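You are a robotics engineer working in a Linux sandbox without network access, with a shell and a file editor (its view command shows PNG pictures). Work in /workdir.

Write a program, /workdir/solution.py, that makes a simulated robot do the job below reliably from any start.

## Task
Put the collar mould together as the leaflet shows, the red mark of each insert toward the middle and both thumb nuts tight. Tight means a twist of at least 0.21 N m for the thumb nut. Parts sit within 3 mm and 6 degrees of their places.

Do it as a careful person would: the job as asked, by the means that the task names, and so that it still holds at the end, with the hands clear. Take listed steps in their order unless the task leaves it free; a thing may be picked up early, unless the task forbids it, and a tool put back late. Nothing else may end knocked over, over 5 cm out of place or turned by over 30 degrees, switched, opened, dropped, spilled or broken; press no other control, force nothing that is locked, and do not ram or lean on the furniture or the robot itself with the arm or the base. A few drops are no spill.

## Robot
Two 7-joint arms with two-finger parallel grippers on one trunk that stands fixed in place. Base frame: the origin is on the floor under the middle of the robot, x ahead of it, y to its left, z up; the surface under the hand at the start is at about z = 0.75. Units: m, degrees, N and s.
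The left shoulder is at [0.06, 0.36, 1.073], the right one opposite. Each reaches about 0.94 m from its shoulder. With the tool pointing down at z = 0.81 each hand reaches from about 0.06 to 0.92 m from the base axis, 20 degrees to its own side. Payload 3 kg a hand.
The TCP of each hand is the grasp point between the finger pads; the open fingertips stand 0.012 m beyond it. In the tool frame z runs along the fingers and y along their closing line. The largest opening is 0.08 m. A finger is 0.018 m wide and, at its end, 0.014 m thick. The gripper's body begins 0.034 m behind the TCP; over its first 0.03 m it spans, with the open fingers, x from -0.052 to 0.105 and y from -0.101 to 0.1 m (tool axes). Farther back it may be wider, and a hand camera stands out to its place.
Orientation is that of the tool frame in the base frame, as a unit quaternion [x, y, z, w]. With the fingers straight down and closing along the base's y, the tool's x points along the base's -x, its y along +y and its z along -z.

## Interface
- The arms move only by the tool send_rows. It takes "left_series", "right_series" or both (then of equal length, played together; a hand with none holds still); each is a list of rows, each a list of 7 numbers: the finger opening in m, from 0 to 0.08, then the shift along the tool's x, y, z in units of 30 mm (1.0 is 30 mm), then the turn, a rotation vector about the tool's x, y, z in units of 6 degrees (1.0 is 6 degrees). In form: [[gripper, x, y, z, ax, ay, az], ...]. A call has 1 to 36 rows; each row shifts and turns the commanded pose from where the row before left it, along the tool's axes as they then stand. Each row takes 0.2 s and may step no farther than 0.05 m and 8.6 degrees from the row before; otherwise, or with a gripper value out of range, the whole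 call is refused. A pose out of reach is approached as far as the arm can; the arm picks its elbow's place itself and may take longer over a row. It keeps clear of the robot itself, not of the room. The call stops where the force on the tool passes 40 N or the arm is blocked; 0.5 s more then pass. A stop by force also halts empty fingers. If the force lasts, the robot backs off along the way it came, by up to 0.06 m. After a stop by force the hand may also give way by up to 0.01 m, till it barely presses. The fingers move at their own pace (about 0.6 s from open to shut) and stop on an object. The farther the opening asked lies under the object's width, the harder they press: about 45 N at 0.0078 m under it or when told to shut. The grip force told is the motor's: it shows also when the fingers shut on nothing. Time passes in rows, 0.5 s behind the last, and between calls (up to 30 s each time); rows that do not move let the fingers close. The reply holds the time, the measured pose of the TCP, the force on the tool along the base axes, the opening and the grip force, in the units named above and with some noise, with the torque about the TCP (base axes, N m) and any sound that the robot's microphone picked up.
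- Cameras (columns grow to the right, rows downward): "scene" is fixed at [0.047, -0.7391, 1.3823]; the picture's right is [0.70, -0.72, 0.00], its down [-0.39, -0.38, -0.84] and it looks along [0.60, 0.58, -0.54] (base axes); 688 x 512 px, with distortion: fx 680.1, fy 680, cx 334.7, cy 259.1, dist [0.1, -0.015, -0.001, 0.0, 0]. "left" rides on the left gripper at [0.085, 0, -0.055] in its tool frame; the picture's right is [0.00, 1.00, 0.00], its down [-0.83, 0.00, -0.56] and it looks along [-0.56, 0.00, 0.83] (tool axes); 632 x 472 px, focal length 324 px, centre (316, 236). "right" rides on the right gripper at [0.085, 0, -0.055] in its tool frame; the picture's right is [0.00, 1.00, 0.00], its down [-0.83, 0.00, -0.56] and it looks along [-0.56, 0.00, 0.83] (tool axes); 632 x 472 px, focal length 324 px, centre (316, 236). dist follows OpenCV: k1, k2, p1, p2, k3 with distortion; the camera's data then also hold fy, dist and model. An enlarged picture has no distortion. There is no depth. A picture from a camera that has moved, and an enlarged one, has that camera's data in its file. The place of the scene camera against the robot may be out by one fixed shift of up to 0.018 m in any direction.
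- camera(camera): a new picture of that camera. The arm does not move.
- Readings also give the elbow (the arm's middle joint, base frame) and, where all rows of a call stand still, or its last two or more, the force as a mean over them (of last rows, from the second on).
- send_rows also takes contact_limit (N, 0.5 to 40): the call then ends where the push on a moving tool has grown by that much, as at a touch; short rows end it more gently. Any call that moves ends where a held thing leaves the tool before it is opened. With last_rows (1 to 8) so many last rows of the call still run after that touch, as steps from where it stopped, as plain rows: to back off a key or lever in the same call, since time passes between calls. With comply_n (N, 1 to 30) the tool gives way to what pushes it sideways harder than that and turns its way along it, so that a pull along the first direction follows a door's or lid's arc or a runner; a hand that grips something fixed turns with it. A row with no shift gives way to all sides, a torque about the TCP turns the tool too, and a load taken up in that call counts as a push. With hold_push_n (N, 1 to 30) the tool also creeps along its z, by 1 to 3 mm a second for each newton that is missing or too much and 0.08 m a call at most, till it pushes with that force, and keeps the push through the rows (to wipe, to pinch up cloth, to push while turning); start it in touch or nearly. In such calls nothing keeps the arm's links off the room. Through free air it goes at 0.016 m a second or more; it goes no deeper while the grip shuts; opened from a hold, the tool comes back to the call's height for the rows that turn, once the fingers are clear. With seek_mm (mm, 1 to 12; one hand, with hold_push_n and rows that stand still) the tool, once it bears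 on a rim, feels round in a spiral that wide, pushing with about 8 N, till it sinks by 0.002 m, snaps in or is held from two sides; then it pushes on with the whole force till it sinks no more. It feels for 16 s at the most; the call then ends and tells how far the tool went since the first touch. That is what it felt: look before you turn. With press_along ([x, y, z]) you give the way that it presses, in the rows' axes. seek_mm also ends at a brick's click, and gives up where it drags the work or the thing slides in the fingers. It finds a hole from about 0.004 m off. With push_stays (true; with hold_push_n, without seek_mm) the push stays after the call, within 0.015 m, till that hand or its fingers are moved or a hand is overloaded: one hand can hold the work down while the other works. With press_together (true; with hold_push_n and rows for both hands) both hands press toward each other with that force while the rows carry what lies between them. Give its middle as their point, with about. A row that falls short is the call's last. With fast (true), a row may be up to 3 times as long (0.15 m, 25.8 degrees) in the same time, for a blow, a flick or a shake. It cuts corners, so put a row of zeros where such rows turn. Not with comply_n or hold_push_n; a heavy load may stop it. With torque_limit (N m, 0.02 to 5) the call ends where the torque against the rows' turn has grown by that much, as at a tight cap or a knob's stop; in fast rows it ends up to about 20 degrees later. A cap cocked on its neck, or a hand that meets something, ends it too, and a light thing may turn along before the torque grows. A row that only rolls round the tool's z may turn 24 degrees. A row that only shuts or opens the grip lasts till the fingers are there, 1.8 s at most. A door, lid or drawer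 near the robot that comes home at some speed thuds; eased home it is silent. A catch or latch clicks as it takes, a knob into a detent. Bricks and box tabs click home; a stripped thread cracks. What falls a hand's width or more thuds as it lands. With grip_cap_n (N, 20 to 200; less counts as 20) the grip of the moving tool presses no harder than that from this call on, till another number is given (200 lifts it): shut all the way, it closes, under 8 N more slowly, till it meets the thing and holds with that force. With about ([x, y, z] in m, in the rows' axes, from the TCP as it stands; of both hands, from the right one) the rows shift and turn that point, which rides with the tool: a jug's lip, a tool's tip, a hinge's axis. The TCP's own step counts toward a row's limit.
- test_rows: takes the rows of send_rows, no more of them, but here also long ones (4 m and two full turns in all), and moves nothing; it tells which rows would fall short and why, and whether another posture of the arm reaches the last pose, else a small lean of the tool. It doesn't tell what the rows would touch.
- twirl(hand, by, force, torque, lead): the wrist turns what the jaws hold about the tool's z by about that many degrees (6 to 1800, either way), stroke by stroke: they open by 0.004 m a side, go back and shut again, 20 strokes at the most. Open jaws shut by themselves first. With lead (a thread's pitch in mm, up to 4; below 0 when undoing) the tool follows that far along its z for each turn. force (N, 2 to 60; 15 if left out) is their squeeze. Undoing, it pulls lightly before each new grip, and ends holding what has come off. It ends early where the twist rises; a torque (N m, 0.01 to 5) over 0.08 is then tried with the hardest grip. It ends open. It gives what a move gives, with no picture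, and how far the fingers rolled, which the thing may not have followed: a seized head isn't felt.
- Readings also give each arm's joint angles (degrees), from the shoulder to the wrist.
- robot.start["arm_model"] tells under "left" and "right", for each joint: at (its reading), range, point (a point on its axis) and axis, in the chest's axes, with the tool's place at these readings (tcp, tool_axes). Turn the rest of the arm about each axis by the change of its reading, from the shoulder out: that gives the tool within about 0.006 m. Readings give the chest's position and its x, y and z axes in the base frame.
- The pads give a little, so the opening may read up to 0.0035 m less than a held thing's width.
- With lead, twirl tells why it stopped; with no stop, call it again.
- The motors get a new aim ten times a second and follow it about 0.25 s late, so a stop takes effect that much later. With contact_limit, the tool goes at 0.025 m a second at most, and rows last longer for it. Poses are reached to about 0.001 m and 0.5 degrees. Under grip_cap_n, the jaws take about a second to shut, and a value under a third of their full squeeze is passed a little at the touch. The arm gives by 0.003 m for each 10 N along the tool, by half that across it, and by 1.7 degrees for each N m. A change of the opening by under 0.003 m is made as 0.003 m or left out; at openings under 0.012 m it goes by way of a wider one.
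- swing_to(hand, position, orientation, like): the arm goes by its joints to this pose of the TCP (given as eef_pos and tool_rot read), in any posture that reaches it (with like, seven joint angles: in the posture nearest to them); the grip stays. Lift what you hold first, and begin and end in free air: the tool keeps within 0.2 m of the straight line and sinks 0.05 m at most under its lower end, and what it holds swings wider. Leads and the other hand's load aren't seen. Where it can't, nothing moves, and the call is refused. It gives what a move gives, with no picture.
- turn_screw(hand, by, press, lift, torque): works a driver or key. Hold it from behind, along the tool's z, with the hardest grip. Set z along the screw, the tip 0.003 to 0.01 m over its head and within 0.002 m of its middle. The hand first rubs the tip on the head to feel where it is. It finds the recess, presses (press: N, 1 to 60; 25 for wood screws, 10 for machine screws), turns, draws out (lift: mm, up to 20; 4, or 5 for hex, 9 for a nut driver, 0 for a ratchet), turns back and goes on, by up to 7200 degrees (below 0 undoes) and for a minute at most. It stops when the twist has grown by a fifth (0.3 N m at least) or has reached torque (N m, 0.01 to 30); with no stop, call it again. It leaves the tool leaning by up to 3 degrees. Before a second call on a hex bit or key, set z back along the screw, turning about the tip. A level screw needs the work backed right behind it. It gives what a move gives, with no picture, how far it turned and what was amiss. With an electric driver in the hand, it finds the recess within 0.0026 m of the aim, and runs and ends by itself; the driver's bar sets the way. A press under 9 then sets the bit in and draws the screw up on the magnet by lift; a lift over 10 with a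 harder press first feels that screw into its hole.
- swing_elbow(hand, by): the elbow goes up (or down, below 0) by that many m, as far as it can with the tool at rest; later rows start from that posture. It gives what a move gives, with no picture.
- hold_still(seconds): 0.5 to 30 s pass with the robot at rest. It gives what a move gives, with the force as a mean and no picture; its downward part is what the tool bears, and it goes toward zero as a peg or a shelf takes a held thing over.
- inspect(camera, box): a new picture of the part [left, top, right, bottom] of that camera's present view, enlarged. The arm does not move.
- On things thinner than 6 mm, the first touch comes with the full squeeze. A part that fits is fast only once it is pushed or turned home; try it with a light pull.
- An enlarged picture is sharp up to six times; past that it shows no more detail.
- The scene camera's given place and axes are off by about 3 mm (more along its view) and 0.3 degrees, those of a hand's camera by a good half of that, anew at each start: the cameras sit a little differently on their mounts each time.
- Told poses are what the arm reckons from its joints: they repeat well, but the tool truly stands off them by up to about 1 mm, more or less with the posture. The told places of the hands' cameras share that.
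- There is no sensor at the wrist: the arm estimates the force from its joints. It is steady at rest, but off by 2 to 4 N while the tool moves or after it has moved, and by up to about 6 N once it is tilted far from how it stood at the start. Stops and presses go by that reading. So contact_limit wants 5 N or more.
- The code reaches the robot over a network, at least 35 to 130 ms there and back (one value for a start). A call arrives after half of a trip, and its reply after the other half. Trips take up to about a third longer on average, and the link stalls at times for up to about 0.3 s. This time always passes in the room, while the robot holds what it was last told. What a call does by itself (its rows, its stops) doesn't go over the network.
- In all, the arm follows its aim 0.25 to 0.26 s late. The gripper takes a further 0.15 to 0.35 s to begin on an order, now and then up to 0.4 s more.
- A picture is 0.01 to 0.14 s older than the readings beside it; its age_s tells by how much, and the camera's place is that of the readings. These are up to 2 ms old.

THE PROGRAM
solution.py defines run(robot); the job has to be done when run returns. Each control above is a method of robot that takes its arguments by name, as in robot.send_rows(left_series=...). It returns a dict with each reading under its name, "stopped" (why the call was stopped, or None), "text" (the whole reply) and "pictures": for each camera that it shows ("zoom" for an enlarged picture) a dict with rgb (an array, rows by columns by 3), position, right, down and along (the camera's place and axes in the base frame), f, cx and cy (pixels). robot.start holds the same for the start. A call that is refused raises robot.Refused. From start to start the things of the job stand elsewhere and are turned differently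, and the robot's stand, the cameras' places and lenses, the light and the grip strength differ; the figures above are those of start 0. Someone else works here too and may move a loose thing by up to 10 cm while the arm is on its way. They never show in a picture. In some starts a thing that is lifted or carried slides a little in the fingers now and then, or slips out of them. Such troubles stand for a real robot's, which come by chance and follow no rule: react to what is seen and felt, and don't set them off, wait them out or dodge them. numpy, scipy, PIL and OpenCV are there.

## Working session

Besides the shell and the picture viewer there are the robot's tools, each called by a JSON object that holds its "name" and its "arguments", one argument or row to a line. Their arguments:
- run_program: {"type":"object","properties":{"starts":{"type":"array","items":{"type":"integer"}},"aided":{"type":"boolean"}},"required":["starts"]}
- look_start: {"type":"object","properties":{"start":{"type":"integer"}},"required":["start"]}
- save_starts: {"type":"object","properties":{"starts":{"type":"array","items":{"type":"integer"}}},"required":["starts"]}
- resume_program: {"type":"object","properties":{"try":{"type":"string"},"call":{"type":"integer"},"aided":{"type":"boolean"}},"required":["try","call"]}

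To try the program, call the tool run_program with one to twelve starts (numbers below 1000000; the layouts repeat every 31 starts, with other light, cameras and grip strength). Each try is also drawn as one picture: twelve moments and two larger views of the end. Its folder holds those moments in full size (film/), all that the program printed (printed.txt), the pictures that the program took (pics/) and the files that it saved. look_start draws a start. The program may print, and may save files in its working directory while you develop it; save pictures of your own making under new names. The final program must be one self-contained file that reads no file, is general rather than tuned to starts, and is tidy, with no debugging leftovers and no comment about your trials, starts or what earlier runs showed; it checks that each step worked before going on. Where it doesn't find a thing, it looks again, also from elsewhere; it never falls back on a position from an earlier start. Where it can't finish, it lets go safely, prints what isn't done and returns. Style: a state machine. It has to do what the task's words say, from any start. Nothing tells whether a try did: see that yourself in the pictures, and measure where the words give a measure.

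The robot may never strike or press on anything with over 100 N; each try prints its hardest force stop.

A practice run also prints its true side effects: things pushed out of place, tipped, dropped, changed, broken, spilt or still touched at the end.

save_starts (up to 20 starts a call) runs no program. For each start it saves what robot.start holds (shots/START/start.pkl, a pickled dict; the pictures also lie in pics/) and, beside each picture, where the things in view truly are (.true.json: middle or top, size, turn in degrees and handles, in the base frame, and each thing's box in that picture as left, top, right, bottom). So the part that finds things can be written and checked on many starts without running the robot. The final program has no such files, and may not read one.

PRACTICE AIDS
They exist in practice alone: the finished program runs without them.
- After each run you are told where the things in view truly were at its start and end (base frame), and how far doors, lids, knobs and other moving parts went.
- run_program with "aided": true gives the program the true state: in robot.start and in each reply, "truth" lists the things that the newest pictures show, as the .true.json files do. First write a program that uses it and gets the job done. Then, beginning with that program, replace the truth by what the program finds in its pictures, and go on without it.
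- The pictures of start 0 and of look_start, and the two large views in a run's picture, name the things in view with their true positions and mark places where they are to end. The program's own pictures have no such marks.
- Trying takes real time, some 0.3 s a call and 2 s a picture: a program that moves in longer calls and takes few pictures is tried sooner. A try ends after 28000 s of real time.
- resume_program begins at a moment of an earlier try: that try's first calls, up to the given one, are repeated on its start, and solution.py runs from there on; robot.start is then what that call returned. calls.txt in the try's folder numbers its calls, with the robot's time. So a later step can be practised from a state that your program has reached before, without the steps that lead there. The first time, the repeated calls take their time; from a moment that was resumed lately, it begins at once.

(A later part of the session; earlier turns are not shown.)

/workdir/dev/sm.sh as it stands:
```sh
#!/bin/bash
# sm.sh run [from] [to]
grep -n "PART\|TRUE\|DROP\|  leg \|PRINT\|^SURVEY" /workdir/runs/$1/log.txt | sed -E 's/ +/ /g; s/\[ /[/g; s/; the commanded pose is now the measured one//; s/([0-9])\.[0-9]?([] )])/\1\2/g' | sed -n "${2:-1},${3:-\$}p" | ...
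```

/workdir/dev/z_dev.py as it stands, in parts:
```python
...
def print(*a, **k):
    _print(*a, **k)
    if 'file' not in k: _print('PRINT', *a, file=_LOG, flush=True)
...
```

{"name": "run_program", "arguments": {
  "starts": [16,17,18,19,21,22,23,24,25,26,29,30],
  "aided": true
}}

```text
start 16: the program ran to its end; ended at 695 s after 508 calls; force stops 0; side effects: none; picture: runs/033_start16/film.png
truly, at the start (base frame, m): mould base middle [0.758, 0.018, 0.785], turned 158.0 degrees; cavity insert middle [0.835, 0.208, 0.763], turned 145.0 degrees; core pin middle [0.817, -0.175, 0.774], turned -113.0 degrees; guide pin middle [0.626, -0.124, 0.77], turned 126.0 degrees; cavity insert middle [0.879, 0.453, 0.763], turned 85.0 degrees; core pin middle [0.802, -0.211, 0.774], turned -113.0 degrees; guide pin middle [0.681, -0.157, 0.77], turned 22.0 degrees; cover plate middle [0.667, 0.305, 0.756], turned 114.0 degrees; sprue bush middle [0.693, -0.107, 0.761], turned 143.0 degrees; thumb nut middle [0.794, -0.12, 0.759], turned 5.0 degrees; thumb nut middle [0.656, -0.289, 0.759], turned 15.0 degrees; pin block middle [0.784, -0.253, 0.758], turned -113.0 degrees
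truly, at the end (base frame, m): mould base middle [0.717, -0.036, 0.785], turned 143.0 degrees; cavity insert middle [0.746, -0.057, 0.779], turned 143.0 degrees; core pin middle [0.689, -0.014, 0.786], turned -112.0 degrees; guide pin middle [0.776, -0.081, 0.786], turned 133.0 degrees; cavity insert middle [0.689, -0.014, 0.779], turned -37.0 degrees; core pin middle [0.745, -0.057, 0.786], turned -112.0 degrees; guide pin middle [0.658, 0.009, 0.786], turned 30.0 degrees; cover plate middle [0.717, -0.036, 0.798], turned 143.0 degrees; sprue bush middle [0.717, -0.036, 0.804], turned 152.0 degrees; thumb nut middle [0.639, 0.023, 0.813], turned -9.0 degrees; thumb nut middle [0.795, -0.095, 0.813], turned 3.0 degrees; pin block middle [0.784, -0.253, 0.758], turned -113.0 degrees
the sprue bush is not where it was
the cavity insert is in its place
the cavity insert is in its place
the core pin is in its place
the core pin is in its place
the guide pin is in its place
the guide pin is in its place
the cover plate is in its place
the sprue bush is in its place
the thumb nut is in its place
the thumb nut is tight
the thumb nut is in its place
the thumb nut is tight
the mould is together and both nuts are tight
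t=695

start 17: the program ran to its end; ended at 508 s after 377 calls; force stops 0; side effects: none; picture: runs/033_start17/film.png
truly, at the start (base frame, m): mould base middle [0.712, 0.054, 0.785], turned 81.0 degrees; cavity insert middle [0.816, 0.34, 0.763], turned 52.0 degrees; core pin middle [0.63, -0.116, 0.774], turned -114.0 degrees; guide pin middle [0.875, -0.168, 0.77], turned 101.0 degrees; cavity insert middle [0.691, 0.373, 0.763], turned -96.0 degrees; core pin middle [0.614, -0.151, 0.774], turned -114.0 degrees; guide pin middle [0.683, -0.273, 0.77], turned 64.0 degrees; cover plate middle [0.56, 0.266, 0.756], turned -94.0 degrees; sprue bush middle [0.698, -0.397, 0.761], turned -161.0 degrees; thumb nut middle [0.553, 0.004, 0.759], turned -9.0 degrees; thumb nut middle [0.845, -0.212, 0.759], turned 25.0 degrees; pin block middle [0.596, -0.193, 0.758], turned -114.0 degrees; leaflet middle [0.909, 0.074, 0.883], turned -90.0 degrees
truly, at the end (base frame, m): mould base middle [0.712, 0.054, 0.785], turned 81.0 degrees; cavity insert middle [0.718, 0.09, 0.779], turned -99.0 degrees; core pin middle [0.717, 0.09, 0.786], turned -114.0 degrees; guide pin middle [0.723, 0.128, 0.786], turned 92.0 degrees; core pin middle [0.707, 0.019, 0.786], turned -98.0 degrees; guide pin middle [0.702, -0.019, 0.786], turned 71.0 degrees; cover plate middle [0.712, 0.054, 0.798], turned -98.0 degrees; sprue bush middle [0.712, 0.053, 0.804], turned -158.0 degrees; thumb nut middle [0.698, -0.043, 0.813], turned -33.0 degrees; thumb nut middle [0.727, 0.151, 0.813], turned 2.0 degrees; pin block middle [0.596, -0.193, 0.758], turned -114.0 degrees
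the cavity insert is in its place
the cavity insert is in its place
the core pin is in its place
the core pin is in its place
the guide pin is in its place
the guide pin is in its place
the cover plate is in its place
the sprue bush is in its place
the thumb nut is in its place
the thumb nut is tight
the thumb nut is in its place
the thumb nut is tight
the mould is together and both nuts are tight
t=508

start 18: the program ran to its end; ended at 645 s after 420 calls; force stops 0; side effects: none; picture: runs/033_start18/film.png
truly, at the start (base frame, m): mould base middle [0.643, 0.062, 0.785], turned 50.0 degrees; cavity insert middle [0.74, 0.316, 0.763], turned -72.0 degrees; core pin middle [0.693, -0.144, 0.774], turned -88.0 degrees; guide pin middle [0.589, -0.091, 0.77], turned -17.0 degrees; cavity insert middle [0.704, 0.43, 0.763], turned -72.0 degrees; core pin middle [0.694, -0.183, 0.774], turned -88.0 degrees; guide pin middle [0.844, -0.274, 0.77], turned 113.0 degrees; cover plate middle [0.566, 0.324, 0.756], turned -102.0 degrees; sprue bush middle [0.649, -0.374, 0.761], turned 13.0 degrees; thumb nut middle [0.539, -0.108, 0.759], turned -94.0 degrees; thumb nut middle [0.609, -0.212, 0.759], turned 32.0 degrees; pin block middle [0.696, -0.228, 0.758], turned -88.0 degrees; leaflet middle [0.896, 0.046, 0.883], turned -86.0 degrees
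truly, at the end (base frame, m): mould base middle [0.643, 0.062, 0.785], turned 50.0 degrees; core pin middle [0.619, 0.035, 0.786], turned -86.0 degrees; guide pin middle [0.595, 0.005, 0.786], turned -27.0 degrees; core pin middle [0.666, 0.09, 0.786], turned -85.0 degrees; guide pin middle [0.69, 0.119, 0.786], turned 134.0 degrees; cover plate middle [0.642, 0.062, 0.798], turned -130.0 degrees; sprue bush middle [0.642, 0.062, 0.804], turned 17.0 degrees; thumb nut middle [0.58, -0.013, 0.813], turned -112.0 degrees; thumb nut middle [0.705, 0.138, 0.813], turned 17.0 degrees; pin block middle [0.696, -0.228, 0.758], turned -88.0 degrees
the cavity insert is not where it was
the cavity insert is in its place
release: the left hand fell short
the core pin is in its place
the core pin is in its place
the guide pin is in its place
the guide pin is in its place
the cover plate is in its place
the sprue bush is in its place
the thumb nut is in its place
the thumb nut is tight
the thumb nut is in its place
the thumb nut is tight
the mould is together and both nuts are tight
t=645

start 19: the program ran to its end; ended at 674 s after 450 calls; force stops 0; side effects: none; picture: runs/033_start19/film.png
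truly, at the start (base frame, m): mould base middle [0.691, -0.045, 0.785], turned -152.0 degrees; cavity insert middle [0.801, 0.109, 0.763], turned -102.0 degrees; core pin middle [0.735, -0.222, 0.774], turned -90.0 degrees; guide pin middle [0.627, -0.406, 0.77], turned -109.0 degrees; cavity insert middle [0.789, 0.218, 0.763], turned -26.0 degrees; core pin middle [0.735, -0.261, 0.774], turned -90.0 degrees; guide pin middle [0.68, -0.296, 0.77], turned -24.0 degrees; cover plate middle [0.664, 0.293, 0.756], turned -115.0 degrees; sprue bush middle [0.831, -0.238, 0.761], turned -100.0 degrees; thumb nut middle [0.577, -0.194, 0.759], turned -102.0 degrees; thumb nut middle [0.865, -0.376, 0.759], turned 140.0 degrees; pin block middle [0.735, -0.306, 0.758], turned -90.0 degrees
truly, at the end (base frame, m): mould base middle [0.678, -0.041, 0.785], turned -128.0 degrees; core pin middle [0.656, -0.069, 0.786], turned -83.0 degrees; guide pin middle [0.633, -0.1, 0.786], turned -102.0 degrees; core pin middle [0.7, -0.012, 0.786], turned -83.0 degrees; guide pin middle [0.723, 0.017, 0.786], turned -17.0 degrees; cover plate middle [0.679, -0.042, 0.798], turned -128.0 degrees; sprue bush middle [0.679, -0.042, 0.804], turned -93.0 degrees; thumb nut middle [0.618, -0.119, 0.813], turned -122.0 degrees; thumb nut middle [0.738, 0.036, 0.813], turned 124.0 degrees; pin block middle [0.735, -0.306, 0.758], turned -90.0 degrees
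the cavity insert is in its place
release: the left hand fell short
the core pin is in its place
the core pin is in its place
the guide pin is in its place
the guide pin is in its place
the cover plate is in its place
the sprue bush is in its place
the thumb nut is in its place
the thumb nut is tight
the thumb nut is in its place
the thumb nut is tight
the mould is together and both nuts are tight
t=674

start 21: the program ran to its end; ended at 699 s after 492 calls; force stops 0; side effects: none; picture: runs/033_start21/film.png
truly, at the start (base frame, m): mould base middle [0.745, 0.165, 0.785], turned -92.0 degrees; cavity insert middle [0.656, 0.192, 0.763], turned -93.0 degrees; core pin middle [0.752, -0.088, 0.774], turned -90.0 degrees; guide pin middle [0.696, -0.231, 0.77], turned -44.0 degrees; cavity insert middle [0.729, 0.368, 0.763], turned -75.0 degrees; core pin middle [0.752, -0.127, 0.774], turned -90.0 degrees; guide pin middle [0.875, -0.205, 0.77], turned 59.0 degrees; cover plate middle [0.585, 0.273, 0.756], turned 92.0 degrees; sprue bush middle [0.601, -0.01, 0.761], turned -144.0 degrees; thumb nut middle [0.63, -0.282, 0.759], turned 50.0 degrees; thumb nut middle [0.643, -0.343, 0.759], turned -54.0 degrees; pin block middle [0.752, -0.172, 0.758], turned -90.0 degrees
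truly, at the end (base frame, m): mould base middle [0.726, 0.082, 0.785], turned -96.0 degrees; cavity insert middle [0.73, 0.118, 0.779], turned -96.0 degrees; core pin middle [0.722, 0.047, 0.786], turned -96.0 degrees; guide pin middle [0.718, 0.009, 0.786], turned -34.0 degrees; cavity insert middle [0.722, 0.047, 0.779], turned 84.0 degrees; core pin middle [0.73, 0.118, 0.786], turned -96.0 degrees; guide pin middle [0.734, 0.156, 0.786], turned 43.0 degrees; cover plate middle [0.726, 0.082, 0.798], turned 84.0 degrees; sprue bush middle [0.726, 0.082, 0.804], turned -150.0 degrees; thumb nut middle [0.716, -0.015, 0.813], turned 32.0 degrees; thumb nut middle [0.736, 0.18, 0.813], turned -76.0 degrees; pin block middle [0.752, -0.172, 0.758], turned -91.0 degrees
the cavity insert is in its place
carry: the left hand did not get through: stopped in row 5 (left hand): the held thing left the tool; the commanded pose is now the measured one
the cavity insert is in its place
the core pin is in its place
the core pin is in its place
the guide pin is in its place
the guide pin is in its place
the cover plate is in its place
the sprue bush is in its place
the thumb nut is in its place
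the thumb nut is tight
the thumb nut is in its place
the thumb nut is tight
the mould is together and both nuts are tight
t=700

start 22: the program ran to its end; ended at 614 s after 431 calls; force stops 0; side effects: none; picture: runs/033_start22/film.png
truly, at the start (base frame, m): mould base middle [0.798, 0.14, 0.785], turned -78.0 degrees; cavity insert middle [0.666, 0.128, 0.763], turned 24.0 degrees; core pin middle [0.785, -0.072, 0.774], turned -90.0 degrees; guide pin middle [0.846, -0.219, 0.77], turned -71.0 degrees; cavity insert middle [0.845, 0.353, 0.763], turned 1.0 degrees; core pin middle [0.785, -0.111, 0.774], turned -90.0 degrees; guide pin middle [0.657, 0.011, 0.77], turned 39.0 degrees; cover plate middle [0.647, 0.31, 0.756], turned -95.0 degrees; sprue bush middle [0.718, -0.3, 0.761], turned -174.0 degrees; thumb nut middle [0.679, -0.035, 0.759], turned 122.0 degrees; thumb nut middle [0.716, -0.249, 0.759], turned -62.0 degrees; pin block middle [0.785, -0.156, 0.758], turned -90.0 degrees
truly, at the end (base frame, m): mould base middle [0.749, 0.113, 0.785], turned -99.0 degrees; cavity insert middle [0.744, 0.077, 0.779], turned 81.0 degrees; core pin middle [0.755, 0.148, 0.786], turned -99.0 degrees; guide pin middle [0.761, 0.185, 0.787], turned -80.0 degrees; cavity insert middle [0.755, 0.148, 0.779], turned -99.0 degrees; core pin middle [0.744, 0.077, 0.787], turned -101.0 degrees; cover plate middle [0.75, 0.112, 0.798], turned -99.0 degrees; sprue bush middle [0.75, 0.112, 0.804], turned 179.0 degrees; thumb nut middle [0.764, 0.209, 0.813], turned 111.0 degrees; thumb nut middle [0.734, 0.016, 0.813], turned -78.0 degrees; pin block middle [0.785, -0.156, 0.758], turned -90.0 degrees
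the cavity insert is in its place
the cavity insert is in its place
the core pin is in its place
the core pin is in its place
the guide pin is in its place
the guide pin is in its place
the cover plate is in its place
the sprue bush is in its place
the thumb nut is in its place
the thumb nut is tight
the thumb nut is in its place
the thumb nut is tight
the mould is together and both nuts are tight
t=614

start 23: the program ran to its end; ended at 601 s after 454 calls; force stops 0; side effects: none; picture: runs/033_start23/film.png
truly, at the start (base frame, m): mould base middle [0.557, 0.066, 0.785], turned 118.0 degrees; cavity insert middle [0.683, 0.27, 0.763], turned 53.0 degrees; core pin middle [0.571, -0.116, 0.774], turned -72.0 degrees; guide pin middle [0.698, 0.066, 0.77], turned 119.0 degrees; cavity insert middle [0.814, 0.375, 0.763], turned 142.0 degrees; core pin middle [0.583, -0.153, 0.774], turned -72.0 degrees; guide pin middle [0.495, -0.218, 0.77], turned 76.0 degrees; cover plate middle [0.541, 0.344, 0.756], turned -78.0 degrees; sprue bush middle [0.784, -0.225, 0.761], turned -89.0 degrees; thumb nut middle [0.691, 0.136, 0.759], turned 10.0 degrees; thumb nut middle [0.579, -0.354, 0.759], turned 168.0 degrees; pin block middle [0.597, -0.196, 0.758], turned -72.0 degrees; leaflet middle [0.86, 0.106, 0.883], turned -90.0 degrees
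truly, at the end (base frame, m): mould base middle [0.557, 0.066, 0.785], turned 119.0 degrees; cavity insert middle [0.574, 0.034, 0.779], turned 119.0 degrees; core pin middle [0.574, 0.034, 0.786], turned -78.0 degrees; guide pin middle [0.521, 0.131, 0.786], turned 103.0 degrees; cavity insert middle [0.54, 0.097, 0.779], turned -62.0 degrees; core pin middle [0.54, 0.097, 0.786], turned -62.0 degrees; guide pin middle [0.592, 0.001, 0.786], turned 74.0 degrees; cover plate middle [0.557, 0.065, 0.798], turned -61.0 degrees; sprue bush middle [0.557, 0.065, 0.804], turned -90.0 degrees; thumb nut middle [0.51, 0.152, 0.813], turned 135.0 degrees; thumb nut middle [0.604, -0.02, 0.813], turned 144.0 degrees; pin block middle [0.597, -0.196, 0.758], turned -72.0 degrees; leaflet middle [0.86, 0.106, 0.883], turned -90.0 degrees
the cavity insert is in its place
the cavity insert is in its place
the core pin is in its place
the core pin is in its place
the guide pin is in its place
the guide pin is in its place
the cover plate is in its place
the sprue bush is in its place
the thumb nut is in its place
the thumb nut is tight
carry: the left hand did not get through: stopped in row 4 (left hand): the held thing left the tool; the commanded pose is now the measured one
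the thumb nut is in its place
the thumb nut is tight
the mould is together and both nuts are tight
t=601

start 24: the program ran to its end; ended at 494 s after 366 calls; force stops 0; side effects: none; picture: runs/033_start24/film.png
truly, at the start (base frame, m): mould base middle [0.667, -0.139, 0.785], turned 179.0 degrees; cavity insert middle [0.794, 0.028, 0.763], turned -113.0 degrees; core pin middle [0.72, -0.262, 0.774], turned -94.0 degrees; guide pin middle [0.788, -0.506, 0.77], turned -98.0 degrees; cavity insert middle [0.831, 0.215, 0.763], turned 40.0 degrees; core pin middle [0.717, -0.301, 0.774], turned -94.0 degrees; guide pin middle [0.718, -0.472, 0.77], turned 74.0 degrees; cover plate middle [0.678, 0.225, 0.756], turned 108.0 degrees; sprue bush middle [0.65, -0.335, 0.761], turned 6.0 degrees; thumb nut middle [0.635, -0.282, 0.759], turned 118.0 degrees; thumb nut middle [0.627, -0.395, 0.759], turned -58.0 degrees; pin block middle [0.714, -0.346, 0.758], turned -94.0 degrees
truly, at the end (base frame, m): mould base middle [0.667, -0.139, 0.785], turned 179.0 degrees; core pin middle [0.631, -0.138, 0.786], turned -91.0 degrees; guide pin middle [0.592, -0.138, 0.786], turned -99.0 degrees; core pin middle [0.703, -0.139, 0.786], turned -90.0 degrees; guide pin middle [0.74, -0.139, 0.786], turned 74.0 degrees; cover plate middle [0.667, -0.139, 0.798], turned 179.0 degrees; sprue bush middle [0.668, -0.139, 0.804], turned 6.0 degrees; thumb nut middle [0.569, -0.138, 0.813], turned 92.0 degrees; thumb nut middle [0.765, -0.14, 0.813], turned -79.0 degrees; pin block middle [0.713, -0.346, 0.758], turned -94.0 degrees
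the cavity insert is in its place
the cavity insert is in its place
the core pin is in its place
the core pin is in its place
the guide pin is in its place
the guide pin is in its place
the cover plate is in its place
the sprue bush is in its place
the thumb nut is in its place
the thumb nut is tight
the thumb nut is in its place
the thumb nut is tight
the mould is together and both nuts are tight
t=494

start 25: the program ran to its end; ended at 1057 s after 828 calls; force stops 0; side effects: none; picture: runs/033_start25/film.png
truly, at the start (base frame, m): mould base middle [0.734, 0.105, 0.785], turned 83.0 degrees; cavity insert middle [0.734, 0.31, 0.763], turned 155.0 degrees; core pin middle [0.623, 0.014, 0.774], turned -91.0 degrees; guide pin middle [0.7, -0.14, 0.77], turned 66.0 degrees; cavity insert middle [0.722, 0.43, 0.763], turned -179.0 degrees; core pin middle [0.622, -0.025, 0.774], turned -91.0 degrees; guide pin middle [0.684, -0.048, 0.77], turned 110.0 degrees; cover plate middle [0.635, 0.375, 0.756], turned 86.0 degrees; sprue bush middle [0.747, -0.059, 0.761], turned -35.0 degrees; thumb nut middle [0.563, 0.136, 0.759], turned -50.0 degrees; thumb nut middle [0.531, -0.119, 0.759], turned -56.0 degrees; pin block middle [0.621, -0.07, 0.758], turned -91.0 degrees
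truly, at the end (base frame, m): mould base middle [0.733, 0.106, 0.785], turned 83.0 degrees; core pin middle [0.729, 0.07, 0.786], turned -82.0 degrees; guide pin middle [0.742, 0.179, 0.786], turned 44.0 degrees; core pin middle [0.738, 0.141, 0.786], turned -82.0 degrees; guide pin middle [0.724, 0.032, 0.786], turned 99.0 degrees; cover plate middle [0.733, 0.105, 0.798], turned 83.0 degrees; sprue bush middle [0.733, 0.105, 0.804], turned -42.0 degrees; thumb nut middle [0.721, 0.008, 0.813], turned -91.0 degrees; thumb nut middle [0.744, 0.203, 0.813], turned -72.0 degrees; pin block middle [0.621, -0.07, 0.758], turned -91.0 degrees
the cavity insert is in its place
the cavity insert is in its place
the core pin is in its place
the core pin is in its place
the guide pin is in its place
the guide pin is in its place
carry: the left hand did not get through: stopped in row 3 (left hand): the held thing left the tool; the commanded pose is now the measured one
the cover plate is not where it was
the cover plate is in its place
the sprue bush is in its place
carry: the right hand did not get through: stopped in row 4 (right hand): the held thing left the tool; the commanded pose is now the measured one
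the thumb nut is in its place
the thumb nut is tight
no thumb nut is found where a hand can take it
the thumb nut is in its place
the thumb nut is tight
the mould is together and both nuts are tight
t=1056

start 26: the program ran to its end; ended at 544 s after 363 calls; force stops 0; side effects: none; picture: runs/033_start26/film.png
truly, at the start (base frame, m): mould base middle [0.522, -0.032, 0.785], turned -95.0 degrees; cavity insert middle [0.407, -0.022, 0.763], turned -5.0 degrees; core pin middle [0.487, -0.244, 0.774], turned -89.0 degrees; guide pin middle [0.557, -0.196, 0.77], turned 5.0 degrees; cavity insert middle [0.489, 0.328, 0.763], turned 45.0 degrees; core pin middle [0.487, -0.284, 0.774], turned -89.0 degrees; guide pin middle [0.328, -0.24, 0.77], turned 24.0 degrees; cover plate middle [0.354, 0.274, 0.756], turned -87.0 degrees; sprue bush middle [0.427, -0.161, 0.761], turned 34.0 degrees; thumb nut middle [0.365, -0.183, 0.759], turned -148.0 degrees; thumb nut middle [0.569, -0.363, 0.759], turned -157.0 degrees; pin block middle [0.488, -0.329, 0.758], turned -89.0 degrees; leaflet middle [0.715, 0.031, 0.883], turned -89.0 degrees
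truly, at the end (base frame, m): mould base middle [0.521, -0.032, 0.785], turned -95.0 degrees; cavity insert middle [0.524, 0.005, 0.779], turned -95.0 degrees; core pin middle [0.518, -0.068, 0.786], turned -95.0 degrees; guide pin middle [0.528, 0.042, 0.786], turned -60.0 degrees; cavity insert middle [0.518, -0.068, 0.779], turned 85.0 degrees; core pin middle [0.524, 0.005, 0.786], turned -80.0 degrees; guide pin middle [0.514, -0.105, 0.786], turned 19.0 degrees; cover plate middle [0.522, -0.032, 0.798], turned -95.0 degrees; sprue bush middle [0.522, -0.032, 0.804], turned 30.0 degrees; thumb nut middle [0.512, -0.129, 0.813], turned -179.0 degrees; thumb nut middle [0.53, 0.066, 0.813], turned -169.0 degrees; pin block middle [0.487, -0.329, 0.758], turned -89.0 degrees; leaflet middle [0.715, 0.031, 0.883], turned -89.0 degrees
the cavity insert is in its place
the cavity insert is in its place
the core pin is in its place
the core pin is in its place
the guide pin is in its place
the guide pin is in its place
the cover plate is in its place
the sprue bush is in its place
the thumb nut is in its place
the thumb nut is tight
the thumb nut is in its place
the thumb nut is tight
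the mould is together and both nuts are tight
t=544

start 29: the program ran to its end; ended at 1246 s after 819 calls; force stops 1, the hardest at 40 N; side effects: none; picture: runs/033_start29/film.png
truly, at the start (base frame, m): mould base middle [0.7, -0.005, 0.785], turned -1.0 degrees; cavity insert middle [0.702, 0.106, 0.763], turned -11.0 degrees; core pin middle [0.8, -0.188, 0.774], turned -90.0 degrees; guide pin middle [0.685, -0.197, 0.77], turned -131.0 degrees; cavity insert middle [0.691, 0.221, 0.763], turned 174.0 degrees; core pin middle [0.8, -0.227, 0.774], turned -90.0 degrees; guide pin middle [0.573, -0.149, 0.77], turned -168.0 degrees; cover plate middle [0.701, 0.349, 0.756], turned -166.0 degrees; sprue bush middle [0.609, -0.212, 0.761], turned -6.0 degrees; thumb nut middle [0.784, -0.133, 0.759], turned 66.0 degrees; thumb nut middle [0.722, -0.121, 0.759], turned -1.0 degrees; pin block middle [0.801, -0.272, 0.758], turned -90.0 degrees
truly, at the end (base frame, m): mould base middle [0.693, -0.041, 0.785], turned 1.0 degrees; cavity insert middle [0.657, -0.041, 0.779], turned 1.0 degrees; core pin middle [0.729, -0.04, 0.786], turned -86.0 degrees; guide pin middle [0.619, -0.042, 0.786], turned -130.0 degrees; cavity insert middle [0.729, -0.04, 0.779], turned -179.0 degrees; core pin middle [0.657, -0.041, 0.786], turned -89.0 degrees; guide pin middle [0.767, -0.04, 0.786], turned 177.0 degrees; cover plate middle [0.693, -0.04, 0.798], turned -179.0 degrees; sprue bush middle [0.694, -0.041, 0.804], turned -7.0 degrees; thumb nut middle [0.791, -0.039, 0.82], turned 37.0 degrees; thumb nut middle [0.595, -0.042, 0.813], turned -18.0 degrees; pin block middle [0.801, -0.272, 0.758], turned -90.0 degrees
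the cavity insert is in its place
the cavity insert is in its place
the core pin is in its place
the core pin is in its place
the guide pin is in its place
the guide pin is in its place
the cover plate is in its place
the sprue bush is in its place
the thumb nut is in its place
the thumb nut is tight
the thumb nut is in its place
take_nut: the left hand fell short
take_nut: the left hand fell short
take_nut: the left hand fell short
take_nut: the left hand fell short
take_nut: the left hand fell short
take_nut: the left hand fell short
take_nut: the left hand fell short
take_nut: the left hand fell short
take_nut: the left hand fell short
take_nut: the left hand fell short
take_nut: the left hand fell short
take_nut: the left hand fell short
take_nut: the left hand fell short
take_nut: the left hand fell short
take_nut: the left hand fell short
take_nut: the left hand fell short
take_nut: the left hand fell short
take_nut: the left hand fell short
take_nut: the left hand fell short
take_nut: the left hand fell short
take_nut: the left hand fell short
take_nut: the left hand fell short
take_nut: the left hand fell short
take_nut: the left hand fell short
take_nut: the left hand fell short
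not done: tightening a thumb nut
t=1246

start 30: the program ran to its end; ended at 618 s after 458 calls; force stops 0; side effects: none; picture: runs/033_start30/film.png
truly, at the start (base frame, m): mould base middle [0.561, -0.052, 0.785], turned -77.0 degrees; cavity insert middle [0.618, 0.166, 0.763], turned -70.0 degrees; core pin middle [0.656, -0.276, 0.774], turned -108.0 degrees; guide pin middle [0.772, -0.33, 0.77], turned 89.0 degrees; cavity insert middle [0.863, 0.259, 0.763], turned 28.0 degrees; core pin middle [0.644, -0.313, 0.774], turned -108.0 degrees; guide pin middle [0.556, -0.215, 0.77], turned 53.0 degrees; cover plate middle [0.529, 0.244, 0.756], turned -82.0 degrees; sprue bush middle [0.52, -0.384, 0.761], turned 91.0 degrees; thumb nut middle [0.675, -0.022, 0.759], turned -19.0 degrees; thumb nut middle [0.523, -0.328, 0.759], turned 125.0 degrees; pin block middle [0.63, -0.356, 0.758], turned -108.0 degrees; leaflet middle [0.837, -0.029, 0.883], turned -94.0 degrees
truly, at the end (base frame, m): mould base middle [0.561, -0.052, 0.785], turned -77.0 degrees; cavity insert middle [0.569, -0.086, 0.779], turned 103.0 degrees; core pin middle [0.569, -0.087, 0.787], turned -106.0 degrees; guide pin middle [0.545, 0.02, 0.786], turned 89.0 degrees; cavity insert middle [0.553, -0.016, 0.779], turned -77.0 degrees; core pin middle [0.553, -0.016, 0.786], turned -107.0 degrees; guide pin middle [0.578, -0.124, 0.786], turned 51.0 degrees; cover plate middle [0.562, -0.052, 0.798], turned -77.0 degrees; sprue bush middle [0.562, -0.052, 0.804], turned 150.0 degrees; thumb nut middle [0.539, 0.044, 0.813], turned -39.0 degrees; thumb nut middle [0.583, -0.147, 0.813], turned 87.0 degrees; pin block middle [0.63, -0.356,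 0.758], turned -108.0 degrees
the cavity insert is in its place
the cavity insert is in its place
the core pin is in its place
the core pin is in its place
the guide pin is in its place
the guide pin is in its place
the cover plate is in its place
carry: the right hand did not get through: stopped in row 3 (right hand): the held thing left the tool; the commanded pose is now the measured one
the sprue bush is in its place
the thumb nut is not where it was
the thumb nut is in its place
the thumb nut is tight
the thumb nut is in its place
the thumb nut is tight
the mould is together and both nuts are tight
t=618
```

```bash
cd /workdir; for s in 18 19; do grep -n "fell short" -B9 runs/033_start$s/log.txt | sed -E 's/; the commanded pose.*//' | cut -c1-230; done; grep -n "fell short" -m2 -B12 runs/033_start29/log.txt | cut -c1-260;  grep -n "passed its limit" -B4 -A2 runs/033_start29/log.txt | cut -c1-190
```

```text
114-LOWER t=113 call 93
115-  #94 114.1 l send_1  (667.1 89.5 67.1 y-130.0 t0.2) o44.1 g22 F[ 0  1 -3] T0.05 el[319 292 509]  
116-  #95 114.9 l send_1  (666.8 90.1 60.6 y-130.0 t0.3) o44.1 g22 F[ 0  1 -3] T0.14 el[321 291 506]  
117-  #96 116.3 l send_6 {'contact_limit': 8} (667.1 89.7 55.2 y-129.4 t0.3) o44.1 g22 F[ 1  0 -4] T0.07 el[324 291 503] stopped in row 4 (left hand): the force on the tool changed by as much as was asked
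118-  #97 134.1 l send_5 {'hold_push_n': 10, 'seek_mm': 3} (666.3 90.5 43.0 y-129.9 t0.1) o44.1 g22 F[-10 -10   6] T0.16 el[328 291 496]  {'the left tool went since the first touch': [-0.0008, 0.0007, -0.0004]}
119-RELEASE t=134 call 97
120-  #98 136.2 l send_1  (666.3 90.5 43.1 y-129.9 t0.1) o60.0 g0 F[1 1 0] T-0.01 el[328 291 497]  
121-  #99 137.8 l send_5  (670.9 98.1 85.2 y-129.9 t0.1) o60.0 g0 F[ 0  1 -1] T-0.11 el[315 300 518]  
122-  #100 138.6 l send_1  (674.8 105.5 81.2 y-129.9 t0.1) o60.0 g0 F[1 0 0] T0.00 el[317 302 516]  
123:PRINT release: the left hand fell short
169-LOWER t=187 call 131
170-  #132 188.3 l send_1  (700.8 -13.2 67.2 y-127.8 t0.5) o44.0 g34 F[ 0  2 -3] T-0.11 el[337 236 444]  
171-  #133 189.1 l send_1  (700.7 -13.7 61.0 y-127.8 t0.7) o44.0 g34 F[ 0  3 -4] T0.00 el[338 237 442]  
172-  #134 190.5 l send_6 {'contact_limit': 8} (700.5 -13.9 55.2 y-127.8 t0.7) o44.0 g34 F[-1  4 -3] T0.07 el[339 236 438] stopped in row 4 (left hand): the force on the tool changed by as much as was asked
173-  #135 208.3 l send_5 {'hold_push_n': 10, 'seek_mm': 3} (698.9 -13.0 43.1 y-128.6 t0.6) o44.0 g34 F[  0 -10   6] T0.05 el[342 236 433]  {'the left tool went since the first touch': [-0.0014, 0.0007, 0.0]}
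174-RELEASE t=208 call 135
175-  #136 210.3 l send_1  (698.9 -13.1 43.2 y-128.6 t0.6) o59.9 g0 F[-2  0  0] T-0.07 el[342 236 432]  
176-  #137 211.9 l send_5  (699.4 -7.6 84.3 y-128.1 t0.9) o59.9 g0 F[-3  0 -2] T-0.02 el[334 243 456]  
177-  #138 212.7 l send_1  (700.5 -2.7 78.9 y-127.5 t1.3) o59.9 g0 F[-2  1 -2] T0.06 el[336 244 453]  
178:PRINT release: the left hand fell short
526-  #378 498.2 r hold_0 {'seconds': 0.5} (790.0 -39.7 134.8 y30.8 t9.5) o42.0 g0 F[-1  1  1] T-0.05 el[ 329 -219  443]  {'stops so far': '1, the hardest at 40 N'}
527-    fit v[86] n2394 (693.0 -40.4 -0.2 y0.8 t0.0) moved [ 0.1  0.5 -0.2] share 0.76
528-    fit v[86, 87] n184 (790.8 -39.4 60.5 y0.8 t0.2) moved [-0.5 -0.4 -2.3] share 0.83
529-    fit v[86, 87] n184 (791.0 -39.4 60.3 y0.8 t0.2) moved [-0.3 -0.3  0.6] share 0.81
530-PRINT the thumb nut is in its place
531-CHOOSE t=498 call 380
532-TAKE_NUT t=498 call 380
533-  #381 500.2 r send_5  (695.8 -164.2 257.8 y15.6 t5.0) o42.0 g0 F[2 2 2] T-0.03 el[ 233 -276  587]  {'stops so far': '1, the hardest at 40 N'}
534-  #382 501.9 r send_5  (599.5 -289.0 380.8 y-0.3 t0.2) o42.0 g0 F[2 2 1] T0.02 el[ 127 -357  643]  {'stops so far': '1, the hardest at 40 N'}
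535-  #383 503.9 l send_7  (663.5 60.2 197.6 y39.8 t0.3) o42.7 g0 F[-2  1  0] T0.00 el[261 256 559]  {'stops so far': '1, the hardest at 40 N'}
536-  #384 505.8 l send_6  (762.3 -38.6 118.3 y55.9 t0.1) o42.7 g0 F[0 0 0] T0.02 el[344 198 329]  {'stops so far': '1, the hardest at 40 N'}
537-  #385 506.9 l send_1  (732.7 -38.4 117.6 y55.5 t0.2) o42.7 g0 F[ 1  0 -2] T0.04 el[326 197 419]  {'stops so far': '1, the hardest at 40 N'}
538:PRINT take_nut: the left hand fell short
--
547-  #394 521.9 l send_3  (652.2 288.6 323.9 y-0.0 t8.3) o79.6 g0 F[0 0 1] T-0.07 el[211 340 612]  {'stops so far': '1, the hardest at 40 N'}
548-  #395 523.0 l hold_0 {'seconds': 0.5} (652.2 288.7 323.8 y-0.0 t8.3) o79.6 g0 F[0 0 1] T-0.08 el[211 340 612]  {'stops so far': '1, the hardest at 40 N'}
549-  #397 524.7 r send_5  (652.6 -340.5 325.8 y0.1 t8.2) o80.1 g0 F[ 2 -1  0] T-0.06 el[ 208 -329  612]  {'stops so far': '1, the hardest at 40 N'}
550-  #398 525.8 r hold_0 {'seconds': 0.5} (652.8 -340.4 325.3 y-0.0 t8.1) o80.1 g0 F[ 3 -1  2] T-0.07 el[ 209 -329  612]  {'stops so far': '1, the hardest at 40 N'}
551-  things moul(692 -41 y1) pin (799 -271 y91) leaf(869 -86 y-90)
552-HUNT t=526 call 399
553-CHOOSE t=526 call 399
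554-TAKE_NUT t=526 call 399
555-  #400 532.1 r send_3  (600.2 -289.4 380.1 y0.1 t0.3) o80.1 g0 F[2 1 0] T-0.11 el[ 128 -357  642]  {'stops so far': '1, the hardest at 40 N'}
556-  #401 534.1 l send_7  (680.0 59.6 180.8 y39.6 t2.3) o42.7 g0 F[-1  0  0] T-0.04 el[276 249 541]  {'stops so far': '1, the hardest at 40 N'}
557-  #402 536.2 l send_6  (761.5 -40.3 120.4 y55.9 t0.1) o42.7 g0 F[0 0 1] T0.06 el[343 197 330]  {'stops so far': '1, the hardest at 40 N'}
558-  #403 537.3 l send_1  (732.9 -40.3 120.6 y55.5 t0.5) o42.7 g0 F[1 1 0] T0.09 el[323 193 420]  {'stops so far': '1, the hardest at 40 N'}
559:PRINT take_nut: the left hand fell short
56-  #48 74.1 l send_4  (689.0 -28.3 49.0 y-90.2 t0.2) o29.7 g0 F[1 2 1] T0.01 el[341 237 435]  
57-  #49 74.8 l send_1 {'contact_limit': 9} (689.6 -27.6 45.3 y-90.2 t0.1) o29.7 g0 F[-1  2  2] T-0.09 el[342 237 432]  
58-  #50 76.0 l send_1  (689.4 -27.5 45.2 y-90.2 t0.1) o18.9 g40 F[-1  3  2] T-0.12 el[342 237 433]  
59-DRAG t=76 call 50
60:  #51 78.0 l send_6  (690.9 -32.2 45.2 y-89.8 t0.4) o18.9 g40 F[-1  3  0] T-0.10 el[342 233 428] stopped in row 6 (left hand): the force on the tool passed its limit at 40 N (the readings
61-RELEASE t=78 call 51
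62-  #52 79.0 l send_1  (691.0 -32.2 45.4 y-89.8 t0.4) o29.9 g0 F[0 2 0] T0.01 el[342 233 428]  {'stops so far': '1, the hardest at 40 N'}
```

```bash
cd /workdir; for s in 16 17 18 19 21 22 23 24 25 26 30; do echo "== $s $(grep -m1 "'torque_limit': 0.3}" runs/033_start$s/log.txt | grep -o " g[0-9]* ")"; grep -h "STROKE\|is tight" runs/033_start$s/log.txt | python -c "
import sys,re
rows=[]
for l in sys.stdin:
    m=re.search(r'STROKE (\d+) turned (-?\d+) stop (\d) nut yaw (\S+)',l)
    if m: rows.append([float(x) for x in m.groups()]); continue
    y0=rows[0][3]+rows[0][1]; out=[]
    k=next(i for i,r in enumerate(rows) if r[2] and r[0]<200) if any(r[2] and r[0]<200 for r in rows) else 0
    print('  n',len(rows),' '.join('%d:%d%s>%d'%(r[0],r[1],'s'*int(r[2]),(y0-r[3]+180)%360-180) for r in rows[k-1:])); rows=[]
"; done; W=150 dev/sm.sh 033_start25 | sed -n '8,70p'
```

```text
== 16  g24 
  n 13 100:100>-48 100:45s>-2 100:18s>16 50:49>22
  n 14 100:100>-42 100:66s>14 100:6s>18 100:5s>18 50:50>19
== 17  g38 
  n 12 100:99>22 100:7s>23 100:8s>24 50:10s>25
  n 12 260:260>-78 100:99s>19 100:9s>20 100:1s>16 50:9s>19
== 18  g22 
  n 16 100:100>-99 100:38s>-61 100:100>39 100:100>139 100:100>-121 100:100>-21 100:59s>18 50:50>22
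  n 12 260:260>-79 100:100s>12 100:37s>18 100:39s>18 50:49>19
== 19  g34 
  n 12 100:99>17 100:17s>25 100:17s>25 50:18s>26
  n 14 100:100>-39 100:62s>23 100:14s>23 100:16s>23 50:49>24
== 21  g37 
  n 14 100:100>-38 100:69s>24 100:5s>26 100:3s>26 50:6s>26
  n 13 100:100>-41 100:54s>12 100:20s>22 50:49>25
== 22  g21 
  n 15 100:100>-41 100:57s>18 100:100>19 100:100>20 100:13s>20 50:50>21
  n 12 100:99>9 100:14s>13 100:17s>16 50:50>18
== 23  g28 
  n 12 260:260>-82 100:91s>9 100:28s>21 100:3s>20 50:50>23
  n 12 100:100>13 100:4s>17 100:5s>18 50:8s>18
== 24  g36 
  n 12 260:260>-77 100:88s>17 100:3s>24 100:3s>24 50:49>26
  n 12 100:99>16 100:13s>19 100:11s>17 50:15s>20
== 25  g43 
  n 12 260:260>-79 100:96s>19 100:2s>20 100:5s>22 50:17s>31
  n 12 260:260>-78 100:89s>12 100:7s>14 100:2s>16 50:22s>22
== 26  g32 
  n 14 260:260>24 100:65s>90 100:100>-170 100:100>-70 100:89s>19 100:2s>24 100:7s>25 50:50>26
  n 12 100:100>17 100:9s>18 100:10s>18 50:49>22
== 30  g36 
  n 12 260:260>-78 100:95s>19 100:1s>22 100:12s>28 50:12s>29
  n 12 100:100>13 100:13s>15 100:16s>18 50:18s>19
126: leg core pin left cost 0 grasp (623 -26 44 y-76 t0) goal (738 140 16 y97 t0) seat
156:PRINT the core pin is in its place
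160: leg guide pin left cost 0 grasp (685 -49 37 y-90 t0) goal (724 30 16 y-7 t0) seat
190:PRINT the guide pin is in its place
194: leg guide pin left cost 2 grasp (701 -140 36 y-60 t20) goal (743 177 16 y-22 t0) seat
226:PRINT the guide pin is in its place
230: leg cover plate left cost 0 grasp (634 373 15 y-94 t0) goal (733 104 42 y82 t0) seat
243:PRINT carry: the left hand did not get through: stopped in row 3 (left hand): the held thing left the tool
248:SURVEY t=176 call 170
281: PART case 0 thumb nut None at [565 138 29] in base [12 171 29] truth off [-2 -2 -20] tilt 0
293: PART case 1 thumb nut None at [720 71 54] in base [-33 9 54] truth off [-157 64 -45] tilt 0
304: PART case 2 thumb nut None at [731 144 54] in base [40 7 54] truth off [-168 -8 -45] tilt 0
314: PART case 3 thumb nut None at [635 373 17] in base [255 131 17] truth off [-72 -237 -8] tilt 0
319: leg cover plate left cost 0 grasp (637 374 15 y-96 t0) goal (734 103 42 y82 t0) seat
324:PRINT the cover plate is not where it was
334: PART case 4 cover plate None at [637 374 5] in base [256 129 5] truth off [-46 -32 0] tilt 0
336:SURVEY t=293 call 273
367: PART case 5 thumb nut None at [565 138 29] in base [12 171 29] truth off [-2 -2 -20] tilt 0
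379: PART case 6 thumb nut None at [720 71 54] in base [-33 9 54] truth off [-157 64 -45] tilt 0
389: PART case 7 thumb nut None at [731 144 54] in base [39 7 54] truth off [-168 -8 -45] tilt 0
400: PART case 8 thumb nut None at [637 374 6 ] in base [255 130 6 ] truth off [-74 -238 3 ] tilt 0
405: leg cover plate left cost 0 grasp (591 340 15 y-94 t0) goal (734 104 42 y82 t0) seat
441:PRINT the cover plate is in its place
447: leg sprue bush right cost 3 grasp (747 -61 25 y60 t20) goal (733 104 42 y-7 t0) seat
479:PRINT the sprue bush is in its place
483: leg thumb nut right cost 0 grasp (563 135 19 y90 t0) goal (721 8 63 y-7 t0) seat
496:PRINT carry: the right hand did not get through: stopped in row 4 (right hand): the held thing left the tool
501:SURVEY t=470 call 422
546: PART case 9 thumb nut None at [568 136 29] in base [11 168 29] truth off [-3 -1 -20] tilt 0
556: PART case 10 thumb nut None at [679 110 25 ] in base [0 54 25 ] truth off [-114 24 -16 ] tilt 0
567: PART case 11 thumb nut None at [686 165 25 ] in base [55 54 25 ] truth off [-121 -30 -16 ] tilt 0
577: PART case 12 thumb nut None at [672 56 25 ] in base [-55 54 25 ] truth off [-107 78 -16 ] tilt 0
589: PART case 13 thumb nut None at [833 -52 42] in base [-141 -118 42] truth off [-302 -67 -33] tilt 0
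600: PART case 14 thumb nut None at [693 219 25 ] in base [110 54 25 ] truth off [-128 -84 -16 ] tilt 0
611: PART case 15 thumb nut None at [665 1 25 ] in base [-110 54 25 ] truth off [-100 133 -16 ] tilt 0
622: PART case 16 thumb nut None at [734 103 40 ] in base [0 -0 40 ] truth off [-169 31 -31 ] tilt 0
632: PART case 17 thumb nut None at [741 158 40 ] in base [55 -0 40 ] truth off [-176 -23 -31 ] tilt 0
642: PART case 18 thumb nut None at [727 49 40 ] in base [-55 -0 40 ] truth off [-162 85 -31 ] tilt 0
652: PART case 19 thumb nut None at [747 212 40 ] in base [110 -0 40 ] truth off [-182 -77 -31 ] tilt 0
662: PART case 20 thumb nut None at [720 -5 40 ] in base [-110 -0 40 ] truth off [-155 140 -31 ] tilt 0
672: PART case 21 thumb nut None at [788 96 25 ] in base [-0 -55 25 ] truth off [-223 38 -16 ] tilt 0
682: PART case 22 thumb nut None at [795 151 25 ] in base [55 -55 25 ] truth off [-230 -16 -16 ] tilt 0
693: PART case 23 thumb nut None at [781 42 25 ] in base [-55 -55 25 ] truth off [-216 92 -16 ] tilt 0
703: PART case 24 thumb nut None at [802 205 25 ] in base [110 -55 25 ] truth off [-237 -70 -16 ] tilt 0
713: PART case 25 thumb nut None at [774 -12 25 ] in base [-110 -55 25 ] truth off [-209 147 -16 ] tilt 0
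720: leg thumb nut right cost 0 grasp (565 134 19 y90 t0) goal (721 6 63 y-7 t0) seat
750:PRINT the thumb nut is in its place
807:PRINT the thumb nut is tight
809:PRINT no thumb nut is found where a hand can take it
810:SURVEY t=869 call 731
841: leg thumb nut left cost 0 grasp (532 -119 19 y-75 t0) goal (746 201 63 y7 t0) seat
873:PRINT the thumb nut is in its place
929:PRINT the thumb nut is tight
934:PRINT the mould is together and both nuts are tight
```

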